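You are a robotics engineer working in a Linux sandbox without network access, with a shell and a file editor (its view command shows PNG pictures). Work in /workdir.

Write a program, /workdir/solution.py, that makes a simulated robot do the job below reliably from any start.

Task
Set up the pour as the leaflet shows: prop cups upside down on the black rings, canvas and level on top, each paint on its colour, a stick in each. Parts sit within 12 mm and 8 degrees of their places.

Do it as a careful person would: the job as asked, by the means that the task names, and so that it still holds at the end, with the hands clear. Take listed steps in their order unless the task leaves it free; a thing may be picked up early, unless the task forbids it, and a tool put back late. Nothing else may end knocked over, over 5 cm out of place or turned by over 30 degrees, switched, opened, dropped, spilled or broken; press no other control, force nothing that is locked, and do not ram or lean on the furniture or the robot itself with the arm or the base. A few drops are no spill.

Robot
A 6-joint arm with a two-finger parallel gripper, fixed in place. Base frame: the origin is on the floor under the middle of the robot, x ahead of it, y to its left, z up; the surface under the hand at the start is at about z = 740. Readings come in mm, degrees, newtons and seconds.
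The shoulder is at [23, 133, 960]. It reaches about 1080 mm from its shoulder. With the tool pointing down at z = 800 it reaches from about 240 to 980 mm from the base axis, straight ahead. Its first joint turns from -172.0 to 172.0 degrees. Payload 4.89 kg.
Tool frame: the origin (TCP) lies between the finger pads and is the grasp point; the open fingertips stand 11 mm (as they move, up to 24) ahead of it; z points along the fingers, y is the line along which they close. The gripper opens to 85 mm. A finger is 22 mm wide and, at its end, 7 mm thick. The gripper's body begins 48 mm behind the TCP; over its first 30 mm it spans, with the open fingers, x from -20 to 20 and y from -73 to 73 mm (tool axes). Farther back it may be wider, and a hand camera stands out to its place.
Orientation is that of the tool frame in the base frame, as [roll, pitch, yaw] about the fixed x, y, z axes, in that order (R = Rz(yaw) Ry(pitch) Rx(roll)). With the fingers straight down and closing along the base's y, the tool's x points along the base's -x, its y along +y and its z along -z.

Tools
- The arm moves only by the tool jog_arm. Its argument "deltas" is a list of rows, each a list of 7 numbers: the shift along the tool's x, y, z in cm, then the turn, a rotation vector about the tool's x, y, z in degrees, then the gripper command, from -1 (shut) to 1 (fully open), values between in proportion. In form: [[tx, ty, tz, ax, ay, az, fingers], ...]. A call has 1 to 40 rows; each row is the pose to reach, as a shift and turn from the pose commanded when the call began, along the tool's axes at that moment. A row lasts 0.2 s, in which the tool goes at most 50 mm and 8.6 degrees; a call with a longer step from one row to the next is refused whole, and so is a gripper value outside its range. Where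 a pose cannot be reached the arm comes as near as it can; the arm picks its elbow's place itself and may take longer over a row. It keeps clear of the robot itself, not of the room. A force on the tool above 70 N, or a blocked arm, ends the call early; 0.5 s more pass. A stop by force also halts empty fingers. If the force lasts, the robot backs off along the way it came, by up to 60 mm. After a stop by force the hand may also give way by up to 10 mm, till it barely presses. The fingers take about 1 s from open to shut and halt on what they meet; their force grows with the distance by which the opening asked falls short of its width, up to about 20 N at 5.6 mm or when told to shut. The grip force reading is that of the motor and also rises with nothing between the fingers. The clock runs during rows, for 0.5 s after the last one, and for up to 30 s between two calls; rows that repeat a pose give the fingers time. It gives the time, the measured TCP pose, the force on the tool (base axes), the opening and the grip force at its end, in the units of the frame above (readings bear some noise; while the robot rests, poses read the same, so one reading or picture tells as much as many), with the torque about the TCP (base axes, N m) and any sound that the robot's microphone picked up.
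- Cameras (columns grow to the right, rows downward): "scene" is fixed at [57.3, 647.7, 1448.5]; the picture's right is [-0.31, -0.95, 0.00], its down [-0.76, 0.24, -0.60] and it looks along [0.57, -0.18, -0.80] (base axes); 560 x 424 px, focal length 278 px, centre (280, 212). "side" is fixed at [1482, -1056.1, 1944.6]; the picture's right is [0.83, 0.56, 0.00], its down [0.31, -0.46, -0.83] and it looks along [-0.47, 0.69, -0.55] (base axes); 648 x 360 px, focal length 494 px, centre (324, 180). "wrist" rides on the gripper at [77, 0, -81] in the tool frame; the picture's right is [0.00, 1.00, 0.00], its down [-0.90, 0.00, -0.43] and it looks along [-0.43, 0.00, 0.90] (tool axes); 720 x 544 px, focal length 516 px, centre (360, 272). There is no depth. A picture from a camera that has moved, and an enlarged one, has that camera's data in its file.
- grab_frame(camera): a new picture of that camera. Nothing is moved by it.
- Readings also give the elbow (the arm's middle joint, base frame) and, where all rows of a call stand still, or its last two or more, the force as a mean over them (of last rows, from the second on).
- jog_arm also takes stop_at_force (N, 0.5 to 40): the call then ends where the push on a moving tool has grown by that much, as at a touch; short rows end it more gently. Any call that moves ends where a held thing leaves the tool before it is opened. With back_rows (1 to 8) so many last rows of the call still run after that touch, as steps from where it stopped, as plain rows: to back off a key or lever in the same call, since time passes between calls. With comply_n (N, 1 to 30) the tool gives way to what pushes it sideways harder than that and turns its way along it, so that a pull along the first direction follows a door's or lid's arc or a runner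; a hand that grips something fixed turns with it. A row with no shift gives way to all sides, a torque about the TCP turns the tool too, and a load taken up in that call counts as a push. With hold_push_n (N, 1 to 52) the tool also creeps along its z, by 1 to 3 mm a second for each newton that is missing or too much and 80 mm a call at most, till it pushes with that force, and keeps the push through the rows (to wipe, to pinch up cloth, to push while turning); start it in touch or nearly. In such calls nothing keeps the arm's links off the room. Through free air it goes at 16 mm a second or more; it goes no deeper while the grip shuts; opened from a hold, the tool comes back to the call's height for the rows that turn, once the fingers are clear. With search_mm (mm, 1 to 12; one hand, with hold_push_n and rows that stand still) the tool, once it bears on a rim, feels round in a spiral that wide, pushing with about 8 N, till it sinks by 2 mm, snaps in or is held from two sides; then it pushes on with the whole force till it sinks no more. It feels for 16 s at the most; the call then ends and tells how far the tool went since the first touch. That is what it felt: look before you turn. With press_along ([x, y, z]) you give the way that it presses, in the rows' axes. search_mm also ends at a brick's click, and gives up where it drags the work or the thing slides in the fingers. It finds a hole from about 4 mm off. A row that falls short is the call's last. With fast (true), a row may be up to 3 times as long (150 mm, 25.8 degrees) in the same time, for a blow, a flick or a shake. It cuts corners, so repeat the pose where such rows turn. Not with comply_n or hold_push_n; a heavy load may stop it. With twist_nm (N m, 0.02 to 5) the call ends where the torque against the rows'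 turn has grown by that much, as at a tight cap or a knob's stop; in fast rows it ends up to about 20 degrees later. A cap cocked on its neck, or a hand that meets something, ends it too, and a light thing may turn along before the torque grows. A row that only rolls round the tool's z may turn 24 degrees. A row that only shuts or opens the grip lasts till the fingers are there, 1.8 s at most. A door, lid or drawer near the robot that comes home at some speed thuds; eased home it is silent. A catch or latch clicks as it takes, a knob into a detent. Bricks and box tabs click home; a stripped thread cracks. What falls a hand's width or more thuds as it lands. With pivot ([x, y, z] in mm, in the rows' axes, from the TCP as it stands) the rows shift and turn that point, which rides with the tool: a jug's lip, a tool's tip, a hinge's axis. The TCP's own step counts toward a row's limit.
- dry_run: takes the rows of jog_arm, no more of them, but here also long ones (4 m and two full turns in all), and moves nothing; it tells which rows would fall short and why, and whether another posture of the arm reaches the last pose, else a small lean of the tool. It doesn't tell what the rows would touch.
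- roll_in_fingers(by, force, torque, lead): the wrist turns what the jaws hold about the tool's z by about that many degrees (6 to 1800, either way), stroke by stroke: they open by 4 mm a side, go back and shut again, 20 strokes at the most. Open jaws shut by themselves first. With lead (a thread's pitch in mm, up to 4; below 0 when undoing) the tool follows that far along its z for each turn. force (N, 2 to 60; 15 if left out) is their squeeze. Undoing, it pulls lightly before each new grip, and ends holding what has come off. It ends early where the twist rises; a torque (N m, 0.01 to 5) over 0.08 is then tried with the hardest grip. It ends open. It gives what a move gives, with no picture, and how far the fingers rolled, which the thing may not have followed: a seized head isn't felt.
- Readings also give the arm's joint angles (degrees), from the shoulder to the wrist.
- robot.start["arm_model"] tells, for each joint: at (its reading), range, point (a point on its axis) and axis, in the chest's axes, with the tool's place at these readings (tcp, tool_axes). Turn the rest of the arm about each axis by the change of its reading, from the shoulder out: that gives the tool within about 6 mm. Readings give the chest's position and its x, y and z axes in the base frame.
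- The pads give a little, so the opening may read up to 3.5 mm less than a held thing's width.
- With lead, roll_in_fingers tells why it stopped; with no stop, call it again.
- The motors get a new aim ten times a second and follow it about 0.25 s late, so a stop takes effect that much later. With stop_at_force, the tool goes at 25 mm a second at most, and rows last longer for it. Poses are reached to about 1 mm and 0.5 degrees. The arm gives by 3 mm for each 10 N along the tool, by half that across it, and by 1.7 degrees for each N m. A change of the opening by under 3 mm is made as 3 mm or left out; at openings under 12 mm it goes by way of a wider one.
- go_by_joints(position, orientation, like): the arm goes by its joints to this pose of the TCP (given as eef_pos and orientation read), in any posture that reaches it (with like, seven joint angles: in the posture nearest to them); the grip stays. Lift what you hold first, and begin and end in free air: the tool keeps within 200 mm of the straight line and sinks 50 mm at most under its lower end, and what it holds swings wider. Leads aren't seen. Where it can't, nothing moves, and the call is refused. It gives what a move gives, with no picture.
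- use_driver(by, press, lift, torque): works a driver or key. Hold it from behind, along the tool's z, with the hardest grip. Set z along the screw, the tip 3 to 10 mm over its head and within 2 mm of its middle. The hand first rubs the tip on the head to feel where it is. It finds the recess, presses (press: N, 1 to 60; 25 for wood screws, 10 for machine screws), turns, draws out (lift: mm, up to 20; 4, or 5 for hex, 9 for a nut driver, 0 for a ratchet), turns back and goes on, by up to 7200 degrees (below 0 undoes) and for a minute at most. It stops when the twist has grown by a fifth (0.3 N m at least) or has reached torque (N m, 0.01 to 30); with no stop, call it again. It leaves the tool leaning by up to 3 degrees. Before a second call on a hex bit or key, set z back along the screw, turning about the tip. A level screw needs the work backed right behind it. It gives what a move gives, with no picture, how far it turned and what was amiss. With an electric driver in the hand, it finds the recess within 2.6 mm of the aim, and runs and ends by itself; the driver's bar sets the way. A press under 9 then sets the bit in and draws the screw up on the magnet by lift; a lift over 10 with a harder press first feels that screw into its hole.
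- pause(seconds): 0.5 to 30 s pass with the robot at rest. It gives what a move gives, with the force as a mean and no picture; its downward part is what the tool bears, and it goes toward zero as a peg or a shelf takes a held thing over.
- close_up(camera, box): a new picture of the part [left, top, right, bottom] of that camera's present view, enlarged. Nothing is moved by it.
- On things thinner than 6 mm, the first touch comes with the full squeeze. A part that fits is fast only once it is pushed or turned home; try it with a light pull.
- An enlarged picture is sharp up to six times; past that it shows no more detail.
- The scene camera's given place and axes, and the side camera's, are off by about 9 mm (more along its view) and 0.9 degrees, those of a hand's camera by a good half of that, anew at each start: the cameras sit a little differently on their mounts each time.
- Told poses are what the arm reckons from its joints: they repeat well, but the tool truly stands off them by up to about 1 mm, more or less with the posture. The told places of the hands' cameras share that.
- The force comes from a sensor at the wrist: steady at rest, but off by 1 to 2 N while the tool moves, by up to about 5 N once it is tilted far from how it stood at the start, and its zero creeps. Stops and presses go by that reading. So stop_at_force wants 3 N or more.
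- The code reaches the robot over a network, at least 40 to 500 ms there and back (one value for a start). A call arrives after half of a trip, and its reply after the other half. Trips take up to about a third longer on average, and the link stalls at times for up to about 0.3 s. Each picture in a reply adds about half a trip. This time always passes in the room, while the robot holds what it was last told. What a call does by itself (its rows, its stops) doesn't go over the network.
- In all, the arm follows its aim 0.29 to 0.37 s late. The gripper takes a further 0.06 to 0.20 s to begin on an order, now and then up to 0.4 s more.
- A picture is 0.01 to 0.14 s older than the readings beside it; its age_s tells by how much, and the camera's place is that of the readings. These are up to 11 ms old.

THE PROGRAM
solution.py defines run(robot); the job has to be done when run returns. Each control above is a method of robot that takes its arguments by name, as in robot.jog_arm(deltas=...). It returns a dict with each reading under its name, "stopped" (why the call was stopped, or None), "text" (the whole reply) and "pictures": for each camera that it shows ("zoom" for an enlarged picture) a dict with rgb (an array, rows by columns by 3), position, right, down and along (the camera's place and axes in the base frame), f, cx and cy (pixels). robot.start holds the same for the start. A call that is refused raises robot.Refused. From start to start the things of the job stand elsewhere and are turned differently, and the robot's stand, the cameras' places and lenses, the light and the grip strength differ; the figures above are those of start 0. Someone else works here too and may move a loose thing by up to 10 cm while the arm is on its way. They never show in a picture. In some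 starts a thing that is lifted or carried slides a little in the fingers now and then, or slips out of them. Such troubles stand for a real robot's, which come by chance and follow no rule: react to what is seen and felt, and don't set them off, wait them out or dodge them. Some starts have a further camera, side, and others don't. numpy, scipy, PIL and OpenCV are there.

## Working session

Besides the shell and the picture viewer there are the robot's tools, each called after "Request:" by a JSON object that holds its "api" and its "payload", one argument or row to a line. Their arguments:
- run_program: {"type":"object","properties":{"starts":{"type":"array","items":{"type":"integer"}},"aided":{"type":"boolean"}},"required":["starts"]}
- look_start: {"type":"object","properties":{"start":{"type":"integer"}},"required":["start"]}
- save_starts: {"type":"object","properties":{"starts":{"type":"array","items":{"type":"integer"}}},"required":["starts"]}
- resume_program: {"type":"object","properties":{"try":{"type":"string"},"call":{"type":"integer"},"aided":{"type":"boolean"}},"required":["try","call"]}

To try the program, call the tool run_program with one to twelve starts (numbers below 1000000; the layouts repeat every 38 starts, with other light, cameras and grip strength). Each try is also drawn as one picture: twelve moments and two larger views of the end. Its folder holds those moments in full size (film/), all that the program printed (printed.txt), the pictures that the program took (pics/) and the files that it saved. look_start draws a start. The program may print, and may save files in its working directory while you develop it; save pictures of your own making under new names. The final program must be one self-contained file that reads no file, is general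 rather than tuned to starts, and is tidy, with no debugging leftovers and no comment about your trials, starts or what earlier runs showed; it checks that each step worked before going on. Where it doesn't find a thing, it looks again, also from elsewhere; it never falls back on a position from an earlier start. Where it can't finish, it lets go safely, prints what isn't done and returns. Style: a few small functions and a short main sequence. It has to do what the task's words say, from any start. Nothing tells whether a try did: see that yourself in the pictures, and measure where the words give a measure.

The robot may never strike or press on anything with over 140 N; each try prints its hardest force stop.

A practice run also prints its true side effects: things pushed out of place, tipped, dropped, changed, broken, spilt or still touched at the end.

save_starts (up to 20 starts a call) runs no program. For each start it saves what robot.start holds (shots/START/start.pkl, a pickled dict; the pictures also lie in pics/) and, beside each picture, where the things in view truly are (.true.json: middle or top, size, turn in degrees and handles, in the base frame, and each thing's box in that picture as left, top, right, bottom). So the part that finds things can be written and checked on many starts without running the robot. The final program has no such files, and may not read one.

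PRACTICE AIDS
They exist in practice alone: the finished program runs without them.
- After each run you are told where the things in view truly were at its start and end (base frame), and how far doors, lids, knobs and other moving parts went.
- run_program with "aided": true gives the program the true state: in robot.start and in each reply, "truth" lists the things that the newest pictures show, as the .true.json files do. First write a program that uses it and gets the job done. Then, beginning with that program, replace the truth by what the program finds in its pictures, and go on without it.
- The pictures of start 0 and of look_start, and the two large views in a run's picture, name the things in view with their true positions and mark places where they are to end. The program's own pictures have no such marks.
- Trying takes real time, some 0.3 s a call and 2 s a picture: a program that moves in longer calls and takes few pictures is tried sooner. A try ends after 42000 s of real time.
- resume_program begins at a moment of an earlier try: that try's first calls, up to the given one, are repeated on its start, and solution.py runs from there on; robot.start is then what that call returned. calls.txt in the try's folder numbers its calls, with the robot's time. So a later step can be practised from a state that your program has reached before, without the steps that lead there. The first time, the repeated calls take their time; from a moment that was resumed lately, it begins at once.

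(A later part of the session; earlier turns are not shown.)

View /tmp/t.png

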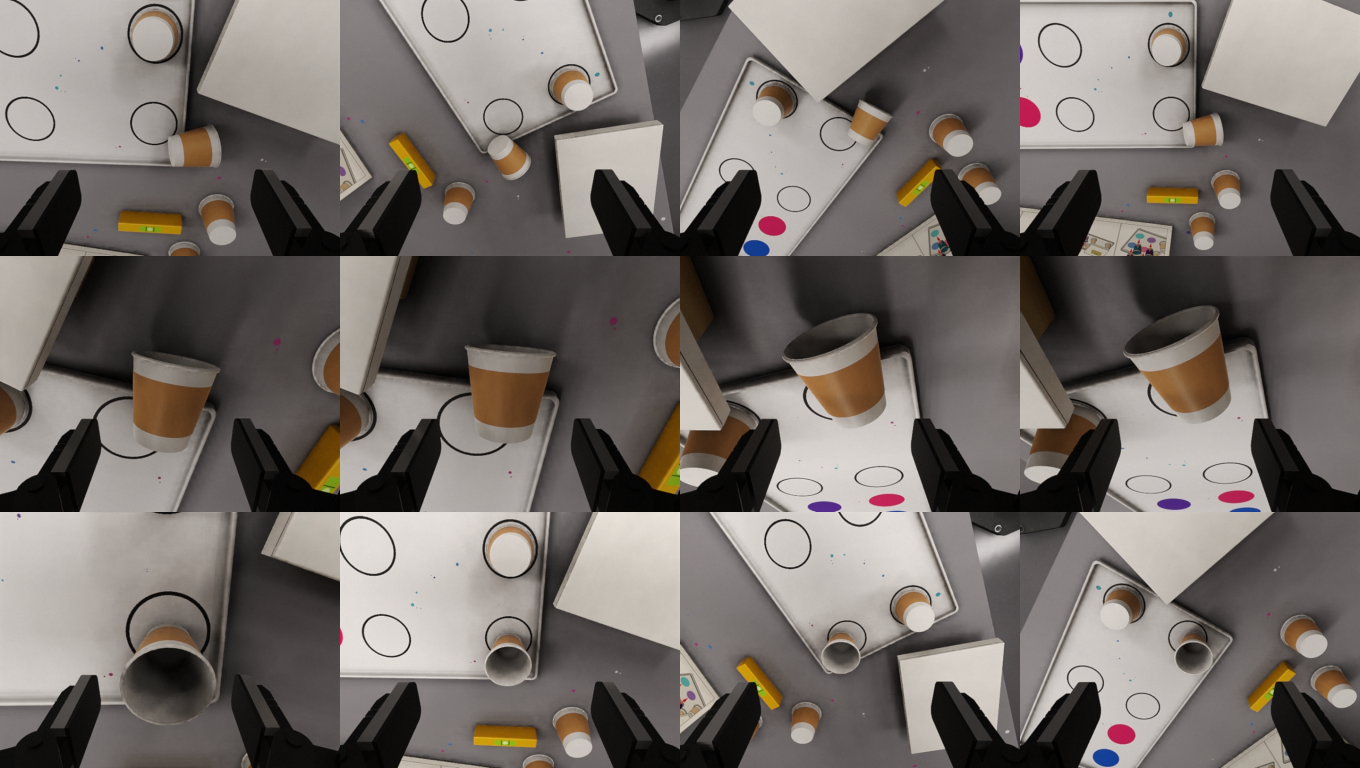

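```bash
cd /workdir && wc -l dev/main.py && sed -n 1,420p dev/main.py
```

```text
1108 dev/main.py
"""Sets up the pour: props, canvas, level, paints and sticks, found and checked with the wrist camera.

Lengths are in mm and angles in degrees. A thing's pose is (x, y, z of its underside, yaw).
"""
from dataclasses import dataclass
from functools import cache, partial
from itertools import islice, product

import cv2
import numpy as np
from scipy.optimize import least_squares
from scipy.spatial.transform import Rotation

X, Y, UP = np.eye(3)
TABLE, TRAY_FLOOR, BLOCK_TOP, PROP_TOP, CANVAS_TOP = 740, 744, 780, 800, 817
RINGS = np.array([(-1.5, -57, 0), (-1.5, 57, 0), (-167.5, 57, 0), (-167.5, -57, 0)])
SPOTS = np.array([(85.5, -52, 0), (165.5, -52, 0), (85.5, 52, 0), (165.5, 52, 0)])
SLOTS = np.array([(-59, 0, 6), (-19.7, 0, 6), (19.7, 0, 6), (59, 0, 6)])
OPEN, HOVER, TRIES = 85, 830, 4
MARGINS = 14, 8, 3, 0
HAND_DOWN = np.array([45., -3, 0, 96, 93, 90, -10])
HAND_LEVEL = np.array([42., -8, 0, 124, 17, -80, -90])


class Unfinished(Exception):
    """A step that could not be done."""


# ---------------------------------------------------------------- geometry

def unit(angle):
    angle = np.radians(angle)
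    return np.stack([np.cos(angle), np.sin(angle), np.zeros_like(angle)], -1)


def bearing(v):
    return np.degrees(np.arctan2(v[1], v[0]))


def wrap(angle, period=360):
    return (angle + period / 2) % period - period / 2


def at(p, z):
    return np.array([p[0], p[1], z], float)


def apart(p, q):
    return np.hypot(p[0] - q[0], p[1] - q[1])


def placed(points, poses):
    """Points of a thing's own frame in the base frame, for one pose or many."""
    x, y, z, yaw = np.moveaxis(np.asarray(poses, float)[..., None], -2, 0)
    c, s = np.cos(np.radians(yaw)), np.sin(np.radians(yaw))
    u, v, w = np.transpose(points)
    return np.stack([x + c * u - s * v, y + s * u + c * v, z + w], -1)


def riding(pose, place):
    """The pose of something that stands at this place on a thing."""
    return np.r_[placed([place], pose)[0], pose[3]]


def within(points, pose, half_length, half_width, margin=0):
    offset = np.asarray(points)[..., :2] - pose[:2]
    u, v = abs(offset @ unit(pose[3])[:2]) - half_length, abs(offset @ unit(pose[3] + 90)[:2]) - half_width
    return np.hypot(np.maximum(u, 0), np.maximum(v, 0)) <= margin


def along(corners, count):
    """Evenly spaced points on a polyline."""
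    corners = np.asarray(corners, float)
    run = np.r_[0, np.cumsum(np.linalg.norm(np.diff(corners, axis=0), axis=1))]
    return np.stack([np.interp(np.linspace(0, run[-1], count), run, c) for c in corners.T], -1)


def down(heading, lean=0):
    """Fingers down and leaning toward the heading, which is also the way the camera looks."""
    return Rotation.from_euler('ZY', [heading, 180 - lean], degrees=True)


def fingertip(gap):
    return 24.3 - .95 * (57 - np.sqrt(57 ** 2 - (gap / 2 - 5) ** 2))


def hand_shape(gap):
    """Points on the fingers, the body and the camera, in the tool frame."""
    tip, y = fingertip(gap), gap / 2
    pad = along([(y, tip), (y + 8, tip), (y + 13, tip - 8), (y + 14, tip - 34)], 6)
    knuckle = along([(y + 14, tip - 34), (y + 31, tip - 45), (64 + gap / 9, tip - 97)], 6)
    body = along([(-53, -120), (-53, -85), (-19, -85), (-19, -48), (19, -48), (19, -100), (65, -92), (87, -82), (99, -102)], 28)
    return np.array([(x * w, s * y, z) for w, side in ((11, pad), (19, knuckle)) for y, z in side
                     for x in (-1, 0, 1) for s in (-1, 1)]
                    + [(x, y, z) for x, z in body for y in (-16, 0, 16)] + list(circle(42, -100)[0]))


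# ---------------------------------------------------------------- seeing

WHITE, DARK, WARM, YELLOW, GREEN, VIVID, HUE = range(7)


def ramp(value, zero, one):
    return np.clip((value - zero) / (one - zero), 0, 1)


class View:
    """A wrist picture as maps of colour features, with the fingers blanked out."""

    def __init__(self, picture, gap, mount):
        self.picture, self.centre = picture, np.array([picture['cx'], picture['cy']])
        self.set_mount(mount)
        rgb = cv2.GaussianBlur(picture['rgb'].astype(np.float32), (0, 0), .8)
        grey = rgb[(rgb.min(2) > np.maximum(.75 * rgb.max(2), 30)) & (rgb.max(2) < 245)]
        rgb /= np.median(grey / grey.mean(1, keepdims=True), 0)
        hue, low, high = cv2.cvtColor(rgb, cv2.COLOR_RGB2HSV)[..., 0], rgb.min(2), rgb.max(2)
        strength, light = (high - low) / (high + 12), np.log(low + 12)
        colours = [ramp(abs(wrap(hue - middle)), spread + 8, spread) * ramp(strength, least, least + .35)
                   for middle, spread, least in ((36, 14, .08), (47, 4, .35), (90, 25, .12), (265, 85, .15))]
        self.maps = np.stack([light / .25, -light / .3, *colours, np.where(colours[-1] > .3, hue, np.nan)])
        row, column = np.indices(hue.shape)
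        outward = abs(column - self.centre[0]) - 1.55 * gap
        self.maps[:, (row > 335) & (outward > 35 + .4 * np.maximum(row - 440, 0)) & (outward < row - 230)] = np.nan
        self.maps[:, [0, -1]] = self.maps[:, :, [0, -1]] = np.nan

    def set_mount(self, mount):
        """Corrects the told camera pose by a shift and a turn in the camera's own axes."""
        axes = np.array([self.picture[name] for name in ('right', 'down', 'along')])
        self.eye = self.picture['position'] + mount[:3] @ axes
        self.axes = Rotation.from_rotvec(mount[3:], degrees=True).as_matrix() @ axes

    def pixel(self, points):
        local = (points - self.eye) @ self.axes.T
        return self.centre + self.picture['f'] * local[..., :2] / np.maximum(local[..., 2:], 1)

    def sample(self, points, feature):
        pixel = np.clip(self.pixel(points), 0, np.array(self.maps.shape[:0:-1]) - 1).astype(int)
        return self.maps[feature, pixel[..., 1], pixel[..., 0]]

    def shows(self, points):
        return np.isfinite(self.sample(points, WHITE))


def edge(points, outward, feature, facing=UP, width=0):
    """Probes on an outline where a feature drops outward; with a width, on a drawn line."""
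    return np.column_stack([*np.broadcast_arrays(points, outward, facing), np.full((len(points), 2), (feature, width))])


def circle(radius, z, count=24):
    outward = unit(np.arange(count) * 360 / count)
    return outward * radius + UP * z, outward


def oblong(half_length, half_width, z, count=8):
    t, one = (np.arange(count) * 2 + 1) / count - 1, np.ones(count)
    half = np.r_[np.c_[t, one, one], np.c_[one, t, one]] * (half_length, half_width, z)
    return np.r_[half, half * (-1, -1, 1)], np.repeat([Y, X, -Y, -X], count, 0)


def box_outline(top, bottom, feature):
    """The far edges of a box's top and the near edges of its bottom."""
    return np.r_[edge(*top, feature, -top[1]), edge(*bottom, feature, bottom[1])]


def band_edge(radius, z, sense, taper, feature):
    points, outward = circle(radius, z)
    return edge(points, sense * (UP + taper * outward), feature, outward - taper * UP)


def stick_outline(foot, axis, bare):
    line = foot + axis * np.linspace(bare, 106, 6)[:, None]
    end = foot + axis * 114 + X * np.linspace(-1.5, 1.5, 4)[:, None]
    return np.r_[edge(line + 5 * X, X, WARM), edge(line - 5 * X, -X, WARM), edge(end, axis, WARM)]


def stick_ends(pitch):
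    """The ends of a stick that rises along y at this pitch."""
    axis = np.roll(unit(pitch), 1)
    return UP - 57 * axis * Y + np.outer([0, 114], axis)


def fallen_outline(pitch):
    foot, top = stick_ends(pitch)
    line, across, axis = along([foot, top], 11)[1:-1], X * np.linspace(-1, 1, 3)[:, None], (top - foot) / 114
    return np.r_[edge(line, X, WARM, width=5), edge(line, -X, WARM, width=5),
                 edge(foot + across, -axis, WARM), edge(top + across, axis, WARM)]


def paint_outline():
    (surface, outward), (mouth, _) = circle(23.7, 42.5), circle(26, 56)
    return np.r_[edge(surface, outward + UP, DARK, .15 * UP - outward), edge(mouth, outward, DARK, outward),
                 band_edge(26, 44.8, 1, .15, VIVID), edge(*circle(29, 55, 12), WHITE)]


def leaflet_outline():
    slope, t = np.array([0, .34, .94]), np.linspace(0, 1, 12)[:, None]
    sides = [edge(side * 210 - 96 * Y + slope * t * 150, side, WHITE, np.cross(X, slope)) for side in (X, -X)]
    return np.vstack([edge(X * (400 * t - 200) - 96 * Y, -slope, WHITE, np.cross(X, slope)), *sides])


def shifted(outline, places):
    return np.vstack([outline + np.r_[place, np.zeros(8)] for place in places])


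def tipped(outline, angle, height):
    """A cup's outline tipped about its middle, which comes to that height."""
    turn = Rotation.from_euler('Y', angle, degrees=True)
    points, outward, facing, rest = np.split(outline, [3, 6, 9], 1)
    return np.c_[turn.apply(points - 28 * UP) + height * UP, turn.apply(outward), turn.apply(facing), rest]


def toppled_outline(low_radius, high_radius, feature, angle):
    """The edges and flanks of a cup's band, with the cup on its side."""
    taper, flank = (high_radius - low_radius) / 34, along([(0, low_radius - 2, 15), (0, high_radius - 2, 41)], 8)
    return tipped(np.r_[band_edge(low_radius, 11.2, -1, taper, feature), band_edge(high_radius, 45, 1, taper, feature),
                        edge(flank, Y, feature, -X, 3), edge(flank * (1, -1, 1), -Y, feature, -X, 3)], angle, 23.5)


def match(outline, views, poses, blur):
    """How well the views show the outline at each pose, from 0 to 1."""
    points, outward, facing, feature, width = np.split(outline, [3, 6, 9, 10], 1)
    inner, outer = placed(points - outward * blur * (width == 0), poses), placed(points + outward * (blur + width), poses)
    facing, feature = placed(facing, poses * (0, 0, 0, 1)), feature.ravel().astype(int)
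    total, count = 0, len(outline) / 4
    for view in views:
        drop = np.clip(view.sample(inner, feature) - view.sample(outer, feature), -1, 1)
        seen = np.isfinite(drop) & (np.einsum('...k,...k', facing, view.eye - inner) > 0)
        total, count = total + np.where(seen, drop, 0).sum(-1), count + seen.sum(-1)
    return total / count


@dataclass(eq=False)
class Kind:
    """A sort of thing: its looks, its bulk as (half length, half width, rounding, height), and its grip."""
    outline: np.ndarray
    solids: tuple = ()
    symmetry: int = 0
    grid: float = 6
    grip_height: float = 0
    entry_gap: float = 0
    grip_gap: float = 0
    slant: float = 0

    def refine(self, views, pose, blur):
        size, steps = np.hypot(*self.outline[:, :2].T).max(), np.linspace(-1, 1, 5)
        nearby = np.stack(np.meshgrid(steps, steps, 0, steps * 57 / size if self.symmetry else 0), -1).reshape(-1, 4)
        while blur > .5:
            scores = match(self.outline, views, pose + nearby * blur, max(blur, 1.2))
            pose = pose + np.average(nearby, 0, np.exp(150 * (scores - scores.max()))) * blur
            blur *= .65
        return pose, match(self.outline, views, pose, 2)

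    def search(self, views, centre, radius, keep=6, allowed=lambda places: True):
        """The best (pose, score) pairs around a point, best first."""
        size, steps = np.hypot(*self.outline[:, :2].T).max(), np.arange(-radius, radius + 1, self.grid)
        places = np.stack(np.meshgrid(steps, steps, 0), -1).reshape(-1, 3)
        places = places[(np.hypot(*places[:, :2].T) <= radius) & allowed(places + centre[:3])] + centre[:3]
        yaws = np.arange(0, self.symmetry, 75 * self.grid / size) if self.symmetry else np.r_[centre, 0][3:4]
        sparse = self.outline[::max(1, len(self.outline) // 24)]
        scores = np.array([match(sparse, views, np.c_[places, np.full(len(places), yaw)], .8 * self.grid) for yaw in yaws])
        found = []
        for _ in range(keep if len(places) else 0):
            j, i = np.unravel_index(scores.argmax(), scores.shape)
            found.append(self.refine(views, np.r_[places[i], yaws[j]], self.grid))
            scores[np.ix_(abs(wrap(yaws - yaws[j])) < 25, apart(places.T, places[i]) < 3 * self.grid)] = -1
        return sorted(found, key=lambda pair: -pair[1])


SURE, PLAIN = .3, .45
SPOT = Kind(edge(*circle(27.5, 0, 23), VIVID), grid=2)
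RING = Kind(np.vstack([edge(circle(31, 0)[0], side * circle(31, 0)[1], DARK, width=2) for side in (1, -1)]), grid=2)
PALETTE = Kind(shifted(SPOT.outline[::2], SPOTS - SPOTS.mean(0)), symmetry=180, grid=12)
TRAY = Kind(np.r_[shifted(SPOT.outline[::2], SPOTS), shifted(RING.outline[::5], RINGS)], [(210, 120, 0, 8)], 360, 10)
PROP = Kind(np.r_[band_edge(20.7, 45, 1, -.15, WARM), band_edge(26, 11.2, -1, -.15, WARM)], [(0, 0, 29, 25), (0, 0, 24, 56)],
            grip_height=39, entry_gap=68, grip_gap=44.5)
PAINT = Kind(paint_outline(), [(0, 0, 29, 56)], grip_height=50, entry_gap=68, grip_gap=47.5)
LEVEL = Kind(np.r_[box_outline(oblong(50, 9, 28), oblong(50, 9, 0), YELLOW), edge(*oblong(16, 5.5, 28, 5), GREEN)],
             [(50, 9, 0, 28)], 180, 8, grip_height=38, entry_gap=42)
CANVAS = Kind(box_outline(oblong(101.5, 76, 17, 11), oblong(101.5, 76, 0, 11), WHITE), [(101.5, 76, 0, 17)], 180, 14)
BLOCK = Kind(None, [(35, 68, 0, 40)])
HOLDER = Kind(box_outline(oblong(85, 13, 36), oblong(85, 25, 0), WARM), [(85, 25, 0, 6), (85, 13, 0, 36)], 180, 10)
STICK = Kind(stick_outline(0 * UP, UP, 55), [(5, 1, 3, 114)], grid=3, grip_height=112, entry_gap=24)
STIRRER = Kind(stick_outline(2 * UP - 33 * Y, np.array([0, .59, .81]), 74), [(5, 36, 3, 96)], 360, 3)
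PERCHED = {kind: [Kind(tipped(kind.outline, angle, 31), symmetry=360) for angle in (10, 15, 20)] for kind in (PROP, PAINT)}
TOPPLED = {kind: Kind(outline, [(30, 28, 0, 56)], 360, grip_height=34, entry_gap=68, grip_gap=45, slant=slant)
           for kind, outline, slant in ((PROP, toppled_outline(26, 20.7, WARM, 99), 92), (PAINT, toppled_outline(20.7, 26, VIVID, 81), 81))}
FALLEN = {pitch: Kind(fallen_outline(pitch), symmetry=360) for pitch in (0, 6, 13, 21, 30, 38, 46, 54, 62, 70, 80)}
LEAFLET = Kind(leaflet_outline(), [(210, 96 - .36 * z, 0, z + 38) for z in range(0, 265, 38)], 360, 16)


def band_hues(views, pose):
    """The vivid hues on the near side of a cup's band, in the views that look in under its rim."""
    hues = np.ravel([view.sample(pose[:3] + 24 * unit(bearing(view.eye - pose[:3]) + np.arange(-40, 41, 10)) + z * UP, HUE)
                     for view, z in product(views, (26, 31, 36)) if apart(view.eye, pose) > .35 * (view.eye[2] - pose[2])])
    return hues[np.isfinite(hues)]


def mark_sightings(views, tray):
    """(view, index, pixel) for each ring and spot that a view shows near its place on the tray."""
    sightings = []
    for view, (i, place) in product(views, enumerate(placed(np.r_[RINGS, SPOTS], tray))):
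        if view.shows(place + circle(34, 0)[0]).all():
            pose, score = (RING if i < len(RINGS) else SPOT).search([view], place, 24, 1)[0]
            if score > .55:
                sightings.append((view, i, view.pixel(pose[:3])))
    return sightings


def calibrate(views, tray):
    """The camera's mounting error and the tray's pose, from the marks as seen from several sides."""
    sightings = mark_sightings(views, tray)
    if len(sightings) < 12:
        raise Unfinished("the tray's marks cannot be made out")

    def errors(guess):
        for view in views:
            view.set_mount(guess[:6])
        marks = placed(np.r_[RINGS, SPOTS], np.insert(guess[6:], 2, TRAY_FLOOR))
        return np.concatenate([view.pixel(marks[i]) - pixel for view, i, pixel in sightings]
                              + [guess[:6] / (20, 20, 30, 2, 2, 2)])

    best = least_squares(errors, np.r_[np.zeros(6), np.delete(tray, 2)], loss='soft_l1', f_scale=.5).x
    return best[:6], np.insert(best[6:], 2, TRAY_FLOOR)


# ---------------------------------------------------------------- moving

class Arm:
    """Moves in the base frame, and knows what it can reach."""

    def __init__(self, robot):
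        self.robot, self.gap = robot, OPEN
        self.model = {name: np.array(value) for name, value in robot.start['arm_model'].items()}
        self.note(robot.start)

    def note(self, reply):
        self.reply, self.p = reply, np.array(reply['eef_pos'])
        self.R = Rotation.from_euler('xyz', reply['orientation'], degrees=True)

    def forward(self, joints):
        """The tool's position and axes at these joint angles, and each joint's point and axis."""
        model, turn, shift, points, axes = self.model, np.eye(3), np.array(self.robot.start['chest position']), [], []
        turns = Rotation.from_rotvec(model['axis'] * (joints - model['at'])[:, None], degrees=True).as_matrix()
        for point, axis, own in zip(model['point'], model['axis'], turns):
            points.append(turn @ point + shift)
            axes.append(turn @ axis)
            turn = turn @ own
            shift = points[-1] - turn @ point
        return turn @ model['tcp'] + shift, turn @ model['tool_axes'].T, np.array(points), np.array(axes)

    def reaches(self, p, R, like=HAND_DOWN):
        """Whether the pose is within the joints' ranges, with room to spare, in that kind of posture."""
        joints = np.r_[bearing(p) - 12, like[1:]]
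        if like is HAND_DOWN:
            joints[6] = wrap(joints[0] + 90 - bearing(R.apply(Y)))
        for _ in range(30):
            tcp, turn, points, axes = self.forward(joints)
            error = np.r_[(p - tcp) / 300, Rotation.from_matrix(R.as_matrix() @ turn.T).as_rotvec()]
            if abs(error).max() < 2e-3:
                spare = np.minimum(joints - self.model['range'][:, 0], self.model['range'][:, 1] - joints)
                return (spare >= (5, 5, 0, 3, 5, 12, 8)).all() and joints[3] > 10
            jacobian = np.r_[np.cross(axes, tcp - points).T / 300, axes.T]
            change = np.degrees(jacobian.T @ np.linalg.solve(jacobian @ jacobian.T + 1e-3 * np.eye(6), error))
            joints += change * min(1, 25 / abs(change).max())
        return False

    def rows(self, poses):
        back = self.R.inv()
        return [np.r_[back.apply(p - self.p) / 10, (back * R).as_rotvec(degrees=True), 2 * gap / OPEN - 1].tolist()
                for p, R, gap in poses]

    def can_follow(self, poses):
        return 'fall short' not in self.robot.dry_run(deltas=self.rows(poses))['text']

    def follow(self, poses, step=35, turn=7, **stops):
        """Goes through (position, rotation, gap) poses; tells whether it came to the last."""
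        rows, (p0, R0) = [], (self.p, self.R)
        for p, R, gap in poses:
            twist = (R0.inv() * R).as_rotvec(degrees=True)
            count = int(max(np.linalg.norm(p - p0) / step, np.linalg.norm(twist) / turn)) + 1
            rows += [(p0 + (p - p0) * t, R0 * Rotation.from_rotvec(twist * t, degrees=True), gap)
                     for t in np.arange(1, count + 1) / count]
            p0, R0 = p, R
        rows.append(rows[-1])
        while rows:
            batch, rows = rows[:40], rows[40:]
            self.gap = batch[-1][2]
            self.note(self.robot.jog_arm(deltas=self.rows(batch), **stops))
            if 'left the tool' in (self.reply['stopped'] or '') and self.holds():
                rows = batch[np.argmin([np.linalg.norm(p - self.p) for p, _, _ in batch]) + 1:] + rows
            elif self.reply['stopped'] or np.linalg.norm(batch[-1][0] - self.p) > 6:
                return False
        return True

    def move(self, p, R=None, gap=None, **options):
        return self.follow([(p, self.R if R is None else R, self.gap if gap is None else gap)], **options)

    def grip(self, gap):
        """Sets the opening, easing onto a soft thing, and waits until the fingers are still."""
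        if 0 < gap < self.gap:
            self.robot.jog_arm(deltas=self.rows([(self.p, self.R, step) for step in np.linspace(gap + 12, gap, 25)]))
        self.gap = gap
        self.note(self.robot.jog_arm(deltas=self.rows([(self.p, self.R, gap)])))
        still = 0
        for _ in range(12):
            before = self.reply['finger_gap']
            self.note(self.robot.pause(seconds=.5))
            still = still + 1 if abs(self.reply['finger_gap'] - before) < .7 else 0
            if still == 2:
                break

    def holds(self, width=None):
        if width:
            return abs(self.reply['finger_gap'] - width) < 4
        return self.reply['grasp_force'] > .45 if self.gap else self.reply['finger_gap'] > 1.2

    def swing(self, *postures):
        for joints in postures:
            p, turn = self.forward(joints)[:2]
            self.note(self.robot.go_by_joints(position=p.tolist(), like=joints.tolist(),
```

```bash
cd /workdir && sed -n 420,800p dev/main.py
```

```text
            self.note(self.robot.go_by_joints(position=p.tolist(), like=joints.tolist(),
                                              orientation=Rotation.from_matrix(turn).as_euler('xyz', degrees=True).tolist()))


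# ---------------------------------------------------------------- the bench

@dataclass(eq=False)
class Part:
    name: str
    kind: Kind
    pose: np.ndarray
    tracked: bool = True
    toppled: bool = False

    @property
    def form(self):
        return TOPPLED[self.kind] if self.toppled else self.kind

    def covers(self, points, margin=0):
        return np.any([within(points, self.pose, a, b, r + margin) for a, b, r, _ in self.form.solids], 0)

    def sits_at(self, goal, tolerance=5):
        turned = abs(wrap(self.pose[3] - goal[3], self.form.symmetry)) if self.form.symmetry else 0
        return apart(self.pose, goal) < tolerance and abs(self.pose[2] - goal[2]) < 6 and turned < tolerance * .7


class Bench:
    """What stands where, kept up to date from pictures, and moves that keep clear of it."""
    CELL, CORNER, MIDDLE = 3, -300, np.array([520., 480, TABLE])

    def __init__(self, robot):
        self.arm, self.parts, self.mount, self.tray = Arm(robot), [], np.zeros(6), None
        self.places, self.spot_hues, self.full_slots = {}, None, list(SLOTS)

    def every(self, kind):
        return [part for part in self.parts if part.kind is kind]

    def goal(self, part):
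        """Where a part belongs: the parts of a kind take that kind's places in their order."""
        return riding(self.tray.pose, self.places[part.kind][self.every(part.kind).index(part)])

    def match_colour(self, cup, views):
        """Gives a paint the spot that is nearest in hue to its band, in exchange for the spot it had."""
        hues = band_hues(views, cup.pose)
        if len(hues) > 8:
            i, j = map(self.parts.index, (cup, self.every(PAINT)[abs(self.spot_hues - np.median(hues)).argmin()]))
            self.parts[i], self.parts[j] = self.parts[j], self.parts[i]

    def place_is_taken(self, part):
        return any(other.covers(self.goal(part), 27) for other in self.every(part.kind) if other is not part)

    def in_place(self, part, tolerance):
        return not part.toppled and part.sits_at(self.goal(part), tolerance)

    def sticks(self):
        return [Part('stick', STICK, riding(holder.pose, slot)) for holder in self.every(HOLDER) for slot in self.full_slots]

    def photo(self):
        return View(self.arm.robot.grab_frame(camera='wrist')['pictures']['wrist'], self.arm.gap, self.mount)

    def ground(self, point):
        """The height of the surface on which a thing at this point would stand."""
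        if any(canvas.covers(point) and canvas.pose[2] == PROP_TOP for canvas in self.every(CANVAS)):
            return CANVAS_TOP
        return TRAY_FLOOR if self.tray.covers(point) else TABLE

    def bare_spot_behind(self, view, point):
        behind = view.eye + (point - view.eye) * (TRAY_FLOOR - view.eye[2]) / (point[2] - view.eye[2])
        return any(apart(behind, spot) < 22 and match(SPOT.outline, [view], np.r_[spot, 0], 5) > .68
                   for spot in placed(SPOTS, self.tray.pose))

    def look_alike(self, part, views, pose):
        """Whether something else may pass for the part at this pose: the tray's rim, a bare spot or another thing."""
        if part.kind is CANVAS:
            return abs(wrap(pose[3] - part.pose[3], 180)) > 45
        others = [other for other in self.parts if other is not part and other.kind in (part.kind, LEVEL, HOLDER, BLOCK)]
        return (part.kind is PAINT and any(self.bare_spot_behind(view, pose[:3] + 35 * UP) for view in views)
                or any(other.covers(pose, 20 if part.kind in TOPPLED else 0) for other in others))

    def sight(self, part, forms, views, centre, radius, least):
        """Adopts the best match for a part in these forms, if it beats the least score; returns its score, or 0."""
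        found = [(score, form, pose) for form in forms for pose, score in form.search(views, centre, radius, 12)]
        for score, form, pose in sorted(found, key=lambda triple: -triple[0]):
            if score > least and not self.look_alike(part, views, pose):
                part.pose = np.r_[at(pose, self.ground(pose) if part.kind.grip_height else pose[2]), pose[3]]
                part.toppled = form.slant > 0
                return score
        return 0

    def relocate(self, part, views, centre, radius, seen=0):
        """Searches for a part, a cup that does not plainly stand also toppled or tilted; tells whether it is seen."""
        seen = self.sight(part, [part.kind], views, centre, radius, max(SURE + .05, seen + .1)) or seen
        if part.kind not in TOPPLED or seen > PLAIN:
            return seen > 0
        if seen:
            self.sight(part, [TOPPLED[part.kind]], views, centre, radius, seen + .1)
            return True
        forms = [TOPPLED[part.kind], *PERCHED[part.kind]]
        return self.sight(part, forms, views, centre, radius, PLAIN if len(views) == 1 else SURE) > 0

    def track(self, part, view):
        """Updates the pose of a part that the view should show; tells whether it was seen."""
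        if view.shows(placed(part.form.outline[:, :3], part.pose)).mean() < .7:
            return False
        pose, score = part.form.refine([view], part.pose, 4)
        if score < SURE or self.look_alike(part, [view], pose):
            return self.relocate(part, [view], part.pose, 130)
        part.pose = pose
        return self.relocate(part, [view], pose, 130, score)

    def look(self):
        view = self.photo()
        return view, [part for part in self.parts if part.tracked and self.track(part, view)]

    def inspect(self, point, distance, turn=0):
        """Looks at a point from that far away, with the camera turned that much from the robot's side."""
        for lean in (0, 12, 24, 36):
            R = down(bearing(point) + turn, lean)
            p = point[:3] - R.apply(np.array([-.43, 0, .9]) * distance + (77, 0, -81))
            if self.arm.reaches(p, R):
                self.travel(p, bearing(point) + turn, lean, OPEN)
                break
        return self.look()

    def overlook(self, points, distance):
        """Looks at the middle of some points, square to the tray."""
        middle = np.mean(points, 0)[:3] + 30 * UP
        return self.inspect(middle, distance, self.away() - bearing(middle))

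    def sweep(self, radius, z, lean):
        """Pictures of the whole table, taken on an arc above everything on it."""
        views = []
        for azimuth in sorted(range(-4, 82, 17), reverse=bearing(self.arm.p) > 40):
            self.travel(at(unit(azimuth) * radius, z), azimuth, lean, OPEN)
            views.append(self.photo())
        return views

    def seek(self, part):
        """Finds a part from further back, from either side, in these views together, or anywhere on the table."""
        views = []
        for distance, turn in ((330, 0), (400, 60), (400, -60)):
            view, seen = self.inspect(part.pose, distance, turn)
            views.append(view)
            if part in seen or self.relocate(part, [view], part.pose, 300):
                return
        if not (self.relocate(part, views, part.pose, 300) or self.relocate(part, self.sweep(560, 1150, 10), at(part.pose, TABLE), 800)):
            raise Unfinished(f'the {part.name} cannot be found')

    def face(self, part):
        """Looks squarely at an oblong part, or else seeks it; returns the view."""
        for _ in range(TRIES):
            view, seen = self.inspect(part.pose, 340, self.away(part.pose) - bearing(part.pose))
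            if part in seen:
                return view
            self.seek(part)
        raise Unfinished(f'the {part.name} cannot be made out')

    def heights(self, margin, *without):
        """A function that gives the top of whatever stands within the margin of each point."""
        steps = np.arange(self.CORNER, 1300, self.CELL)
        cells = np.stack(np.meshgrid(steps, steps, indexing='ij'), -1)
        tops = np.full(cells.shape[:2], float(TABLE))
        for part in self.parts + self.sticks():
            for a, b, rounding, height in part.form.solids if part not in without else ():
                tops = np.maximum(tops, within(cells, part.pose, a, b, rounding + margin) * (part.pose[2] + height))

        def top(points):
            cell = np.clip(np.rint((points[..., :2] - self.CORNER) / self.CELL), 0, len(steps) - 1).astype(int)
            return tops[cell[..., 0], cell[..., 1]]
        return top

    def stances(self, part, pose, headings, leans, margins=MARGINS):
        """Each (heading, lean) in which the open hand fits around a part at this pose, the roomiest and plainest first."""
        shape, now = hand_shape(part.kind.entry_gap), bearing(self.arm.R.apply(Y)) - 90
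        options = sorted(product(headings, leans), key=lambda pair: 6 * abs(pair[1]) + .5 * abs(wrap(pair[0] - now))
                         + .6 * abs(wrap(pair[0] - bearing(pose))))
        for margin in margins:
            top = self.heights(margin, part, self.tray)
            for heading, lean in options:
                R = down(heading, lean)
                p = grip_point(part, pose, R)
                points = p + R.apply(shape)
                if (points[:, 2] > top(points) + 2).all() and self.arm.reaches(p, R) and self.arm.reaches(above(p), R):
                    yield heading, lean

    def travel(self, goal, heading, lean, gap, load=None):
        """Goes to a pose over or around what is in the way; a load stays as low as it safely can."""
        arm, start = self.arm, self.arm.p
        heading_now = bearing(arm.R.apply(Y)) - 90
        lean_now = np.degrees(np.arcsin(arm.R.apply(UP) @ unit(heading_now)))
        ends = [bearing(p) - 15 + wrap(h - bearing(p) + 15) for p, h in ((start, heading_now), (goal, heading))]
        count = int(max(apart(start, goal) / 18, abs(ends[1] - ends[0]) / 6, abs(lean - lean_now) / 6)) + 3
        progress = np.linspace(0, 1, count) ** 2
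        if np.hypot(*goal[:2]) > np.hypot(*start[:2]):
            progress = 1 - progress[::-1]
        turns = [down(ends[0] + t * (ends[1] - ends[0]), lean_now + t * (lean - lean_now)) for t in progress]
        shape = hand_shape(max(gap, arm.gap))
        if load:
            a, b, rounding, height = load.form.solids[0]
            underside = oblong(a, b, 0)[0] if a else circle(rounding, 0)[0]
            shape = np.r_[shape, arm.R.inv().apply(placed(np.r_[underside, underside + height * UP], load.pose) - start)]
        for route in self.routes(start, goal, np.array([R.apply(shape) for R in turns]), load):
            if all(arm.reaches(p, R) for p, R in zip(route[1:], turns[1:])):
                arrived = arm.follow([(route[0], arm.R, arm.gap)] + [(p, R, gap) for p, R in zip(route, turns)])
                if arrived or load and not arm.holds():
                    return arrived
                break
        raise Unfinished('the way is blocked')

    def routes(self, start, goal, swept, load):
        """Ways on which the swept points pass over everything, the roomiest and then the shortest and lowest first."""
        for margin in (12, 5, 0):
            top, plans = self.heights(margin, load), []
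            for corners in self.detours(start, goal, 7 if load else 3):
                route = along([start, *corners, goal], len(swept))
                needed = (top(route[:, None] + swept) - swept[..., 2]).max(1) + 14
                route[:, 2] = np.max([route[:, 2], needed, np.r_[needed[1:], 0], np.r_[0, needed[:-1]]], 0)
                length = np.linalg.norm(np.diff(np.r_[[start], route, [goal]], axis=0), axis=1).sum()
                plans.append((length * (1 + (route[:, 2] - start[2]).mean() / 20 if load else 1), route))
            yield from (route for _, route in sorted(plans, key=lambda plan: plan[0])[:60])

    def detours(self, start, goal, choices):
        """Corners to go by: none, or two that stay over the table."""
        yield []
        side, way = unit(bearing(goal - start) + 90), goal - start
        offsets = np.linspace(-25, 25, 2 * choices + 1) * choices
        for (t, u), a, b in product(((.05, .95), (.3, .7)), offsets, offsets):
            corners = [start + way * t + side * a, start + way * u + side * b]
            if not self.tray or all(map(self.over_table, corners)):
                yield corners

    def over_table(self, point):
        return (point - self.tray.pose[:3]) @ unit(self.away()) > -120

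    def free_places(self, part):
        """Places around the tray with nothing but this part near them, the nearest to it and to the robot first."""
        top, around = self.heights(50, part), np.r_[oblong(290, 200, 0)[0], oblong(350, 260, 0)[0]]
        places = [at(p, TABLE) for p in placed(around, self.tray.pose) if self.over_table(p) and top(p) == TABLE]
        return sorted(places, key=lambda p: apart(p, part.pose) + np.hypot(*p[:2]))

    def headings(self, kind, pose):
        """The headings in which the jaws are square to a thing."""
        return pose[3] + np.array([0, 180]) if kind.symmetry else self.away() + np.arange(0, 360, 7.5)

    def away(self, pose=None):
        """The heading across the tray, or another oblong, that points away from the robot."""
        pose = self.tray.pose if pose is None else pose
        return bearing(pose) + wrap(pose[3] + 90 - bearing(pose), 180)


def grip_point(part, pose, R):
    return at(pose, pose[2] + part.form.grip_height - 10) - R.apply(UP) * 10


def above(p):
    return at(p, max(HOVER, p[2] + 40))


# ---------------------------------------------------------------- finding everything

def find_tray(bench, views):
    """Finds the tray and calibrates the camera on its marks."""
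    guesses = [np.r_[pose[:3] - unit(pose[3] + turn) * SPOTS[:, 0].mean(), pose[3] + turn]
               for pose, _ in PALETTE.search(views, at(bench.MIDDLE, TRAY_FLOOR), 600, 3) for turn in (0, 180)]
    tray = max(guesses, key=lambda guess: len(mark_sightings(views, guess)))
    for turn in (80, -80):
        heading = bench.away(tray) + turn
        bench.travel(at(tray[:3] - unit(heading) * 110, 1060), heading, 0, OPEN)
        views.append(bench.photo())
    bench.mount, tray = calibrate(views, tray)
    bench.tray = Part('tray', TRAY, tray)
    bench.parts.append(bench.tray)


WANTED = (('canvas', CANVAS, BLOCK_TOP, 1), ('prop cup', PROP, TABLE, 4), ('paint cup', PAINT, TABLE, 4),
          ('level', LEVEL, TABLE, 1), ('stick holder', HOLDER, TABLE, 1), ('leaflet', LEAFLET, TABLE, 1))


def find_parts(bench, views):
    """Adds the parts that the views show to the bench; returns the names of those still missing."""
    for name, kind, z, count in WANTED:
        if len(bench.every(kind)) < count:
            margin = 120 if kind is LEAFLET else 10

            def free(places):
                return ~np.any([part.covers(places, margin) for part in bench.parts], 0)
            for pose, score in kind.search(views, at(bench.MIDDLE, z), 720, 2 * count + 4, free):
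                if score > SURE and free(pose) and len(bench.every(kind)) < count:
                    bench.parts.append(Part(name, kind, pose, kind is not LEAFLET))
    return [name for name, kind, _, count in WANTED if len(bench.every(kind)) < count]


def assign_places(bench, views):
    """Each paint gets the spot of its colour; the nearest props, needing the least lean, get the tightest rings."""
    tray, canvas = bench.tray.pose, bench.every(CANVAS)[0].pose
    bench.places = {PROP: sorted(RINGS, key=lambda ring: apart(riding(tray, ring), canvas)), PAINT: SPOTS,
                    CANVAS: [at(RINGS.mean(0), PROP_TOP - TRAY_FLOOR)], LEVEL: [at(RINGS.mean(0), CANVAS_TOP - TRAY_FLOOR)]}
    bench.parts.sort(key=lambda part: np.hypot(*part.pose[:2]))
    bench.spot_hues = np.array([np.nanmedian([view.sample(spot + circle(12, 0)[0], HUE) for view in views])
                                for spot in placed(SPOTS, tray)])
    for cup in bench.every(PAINT):
        bench.match_colour(cup, views)


def survey(bench):
    """Finds all parts and where each of them belongs."""
    bench.arm.move(at(bench.arm.p, max(bench.arm.p[2], 1060)), gap=OPEN)
    views = bench.sweep(560, 1150, 10)
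    find_tray(bench, views)
    if find_parts(bench, views):
        views += bench.sweep(700, 1080, 15)
        missing = find_parts(bench, views)
        if missing:
            raise Unfinished(f"there is no sight of the {', '.join(missing)}")
    bench.parts.append(Part('block', BLOCK, bench.every(CANVAS)[0].pose - (0, 0, 40, 0), False))
    assign_places(bench, views)


# ---------------------------------------------------------------- cups and level

def grips(bench, part, pose, margins=MARGINS):
    """Each (heading, lean) in which the hand can take a part at this pose.

    Where the hand cannot come square to an oblong thing it comes askew, and the jaws turn the thing into line.
    """
    for skew in (0, 10, -10, 20, -20) if part.form.symmetry else (0,):
        yield from bench.stances(part, pose, bench.headings(part.form, pose) + skew, range(-40, 49, 8), margins)


def plan_direct(bench, part, pose, margins):
    """A plan, if there is one, that takes a part from this pose to its goal, where it arrives upright.

    A plan is the hand's (heading, lean) when it grips, the same when it lets go, and the pose of a stopover or None.
    """
    goal = bench.goal(part)
    at_goal = cache(lambda lean: next(bench.stances(part, goal, bench.headings(part.kind, goal), [lean]), None))
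    for heading, lean in grips(bench, part, pose, margins):
        upright = lean + part.form.slant * np.sign(unit(heading) @ unit(pose[3]))
        if abs(upright) <= 52 and at_goal(upright):
            return (heading, lean), at_goal(upright), None


def plan_stopover(bench, part):
    """A plan that first lays an awkwardly placed part at a free place, from which there is a roomy direct plan."""
    for heading, lean in islice(grips(bench, part, part.pose), 1):
        for place, turn in product(bench.free_places(part), (180, 135, 225, 90, 270)):
            stop = np.r_[place, bearing(place) + turn]
            last = next(bench.stances(part, stop, [heading + stop[3] - part.pose[3]], [lean]), None)
            if last and plan_direct(bench, part, stop, [18]):
                return (heading, lean), last, stop
    raise Unfinished(f'there is no room for the hand at the {part.name}')


def hover(bench, part):
    """Brings the open hand over a part until a last look finds all as planned; returns the plan.

    A cup that is tilted toward the camera shows poorly from close by; it is enough to find it there twice from afar.
    """
    confirmed = False
    for _ in range(2 * TRIES):
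        form, goal, expected = part.form, bench.goal(part), {other: other.pose.copy() for other in bench.parts}
        margins = MARGINS[:2] if part.toppled else MARGINS
        (heading, lean), last, stop = plan_direct(bench, part, part.pose, margins) or plan_stopover(bench, part)
        p = above(grip_point(part, part.pose, down(heading, lean)))
        bench.travel(p, heading, lean / 2 if part.toppled and stop is None else lean, max(form.entry_gap, 60))
        bench.arm.move(p)
        view, seen = bench.look()
        if part not in seen and not confirmed:
            bench.seek(part)
            confirmed = part.sits_at(expected[part], 10)
            continue
        if part.form is PAINT and part in seen:
            bench.match_colour(part, [view])
        if part.form is form and apart(goal, bench.goal(part)) < 5 and all(other.sits_at(expected[other]) for other in seen):
            return (heading + (wrap(part.pose[3] - expected[part][3], 180) if form.symmetry else 0), lean), last, stop
    raise Unfinished(f'the {part.name} cannot be approached')


def take(arm, part, R):
    """Grips a part from above; tells whether it is held."""
    p = grip_point(part, part.pose, R)
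```

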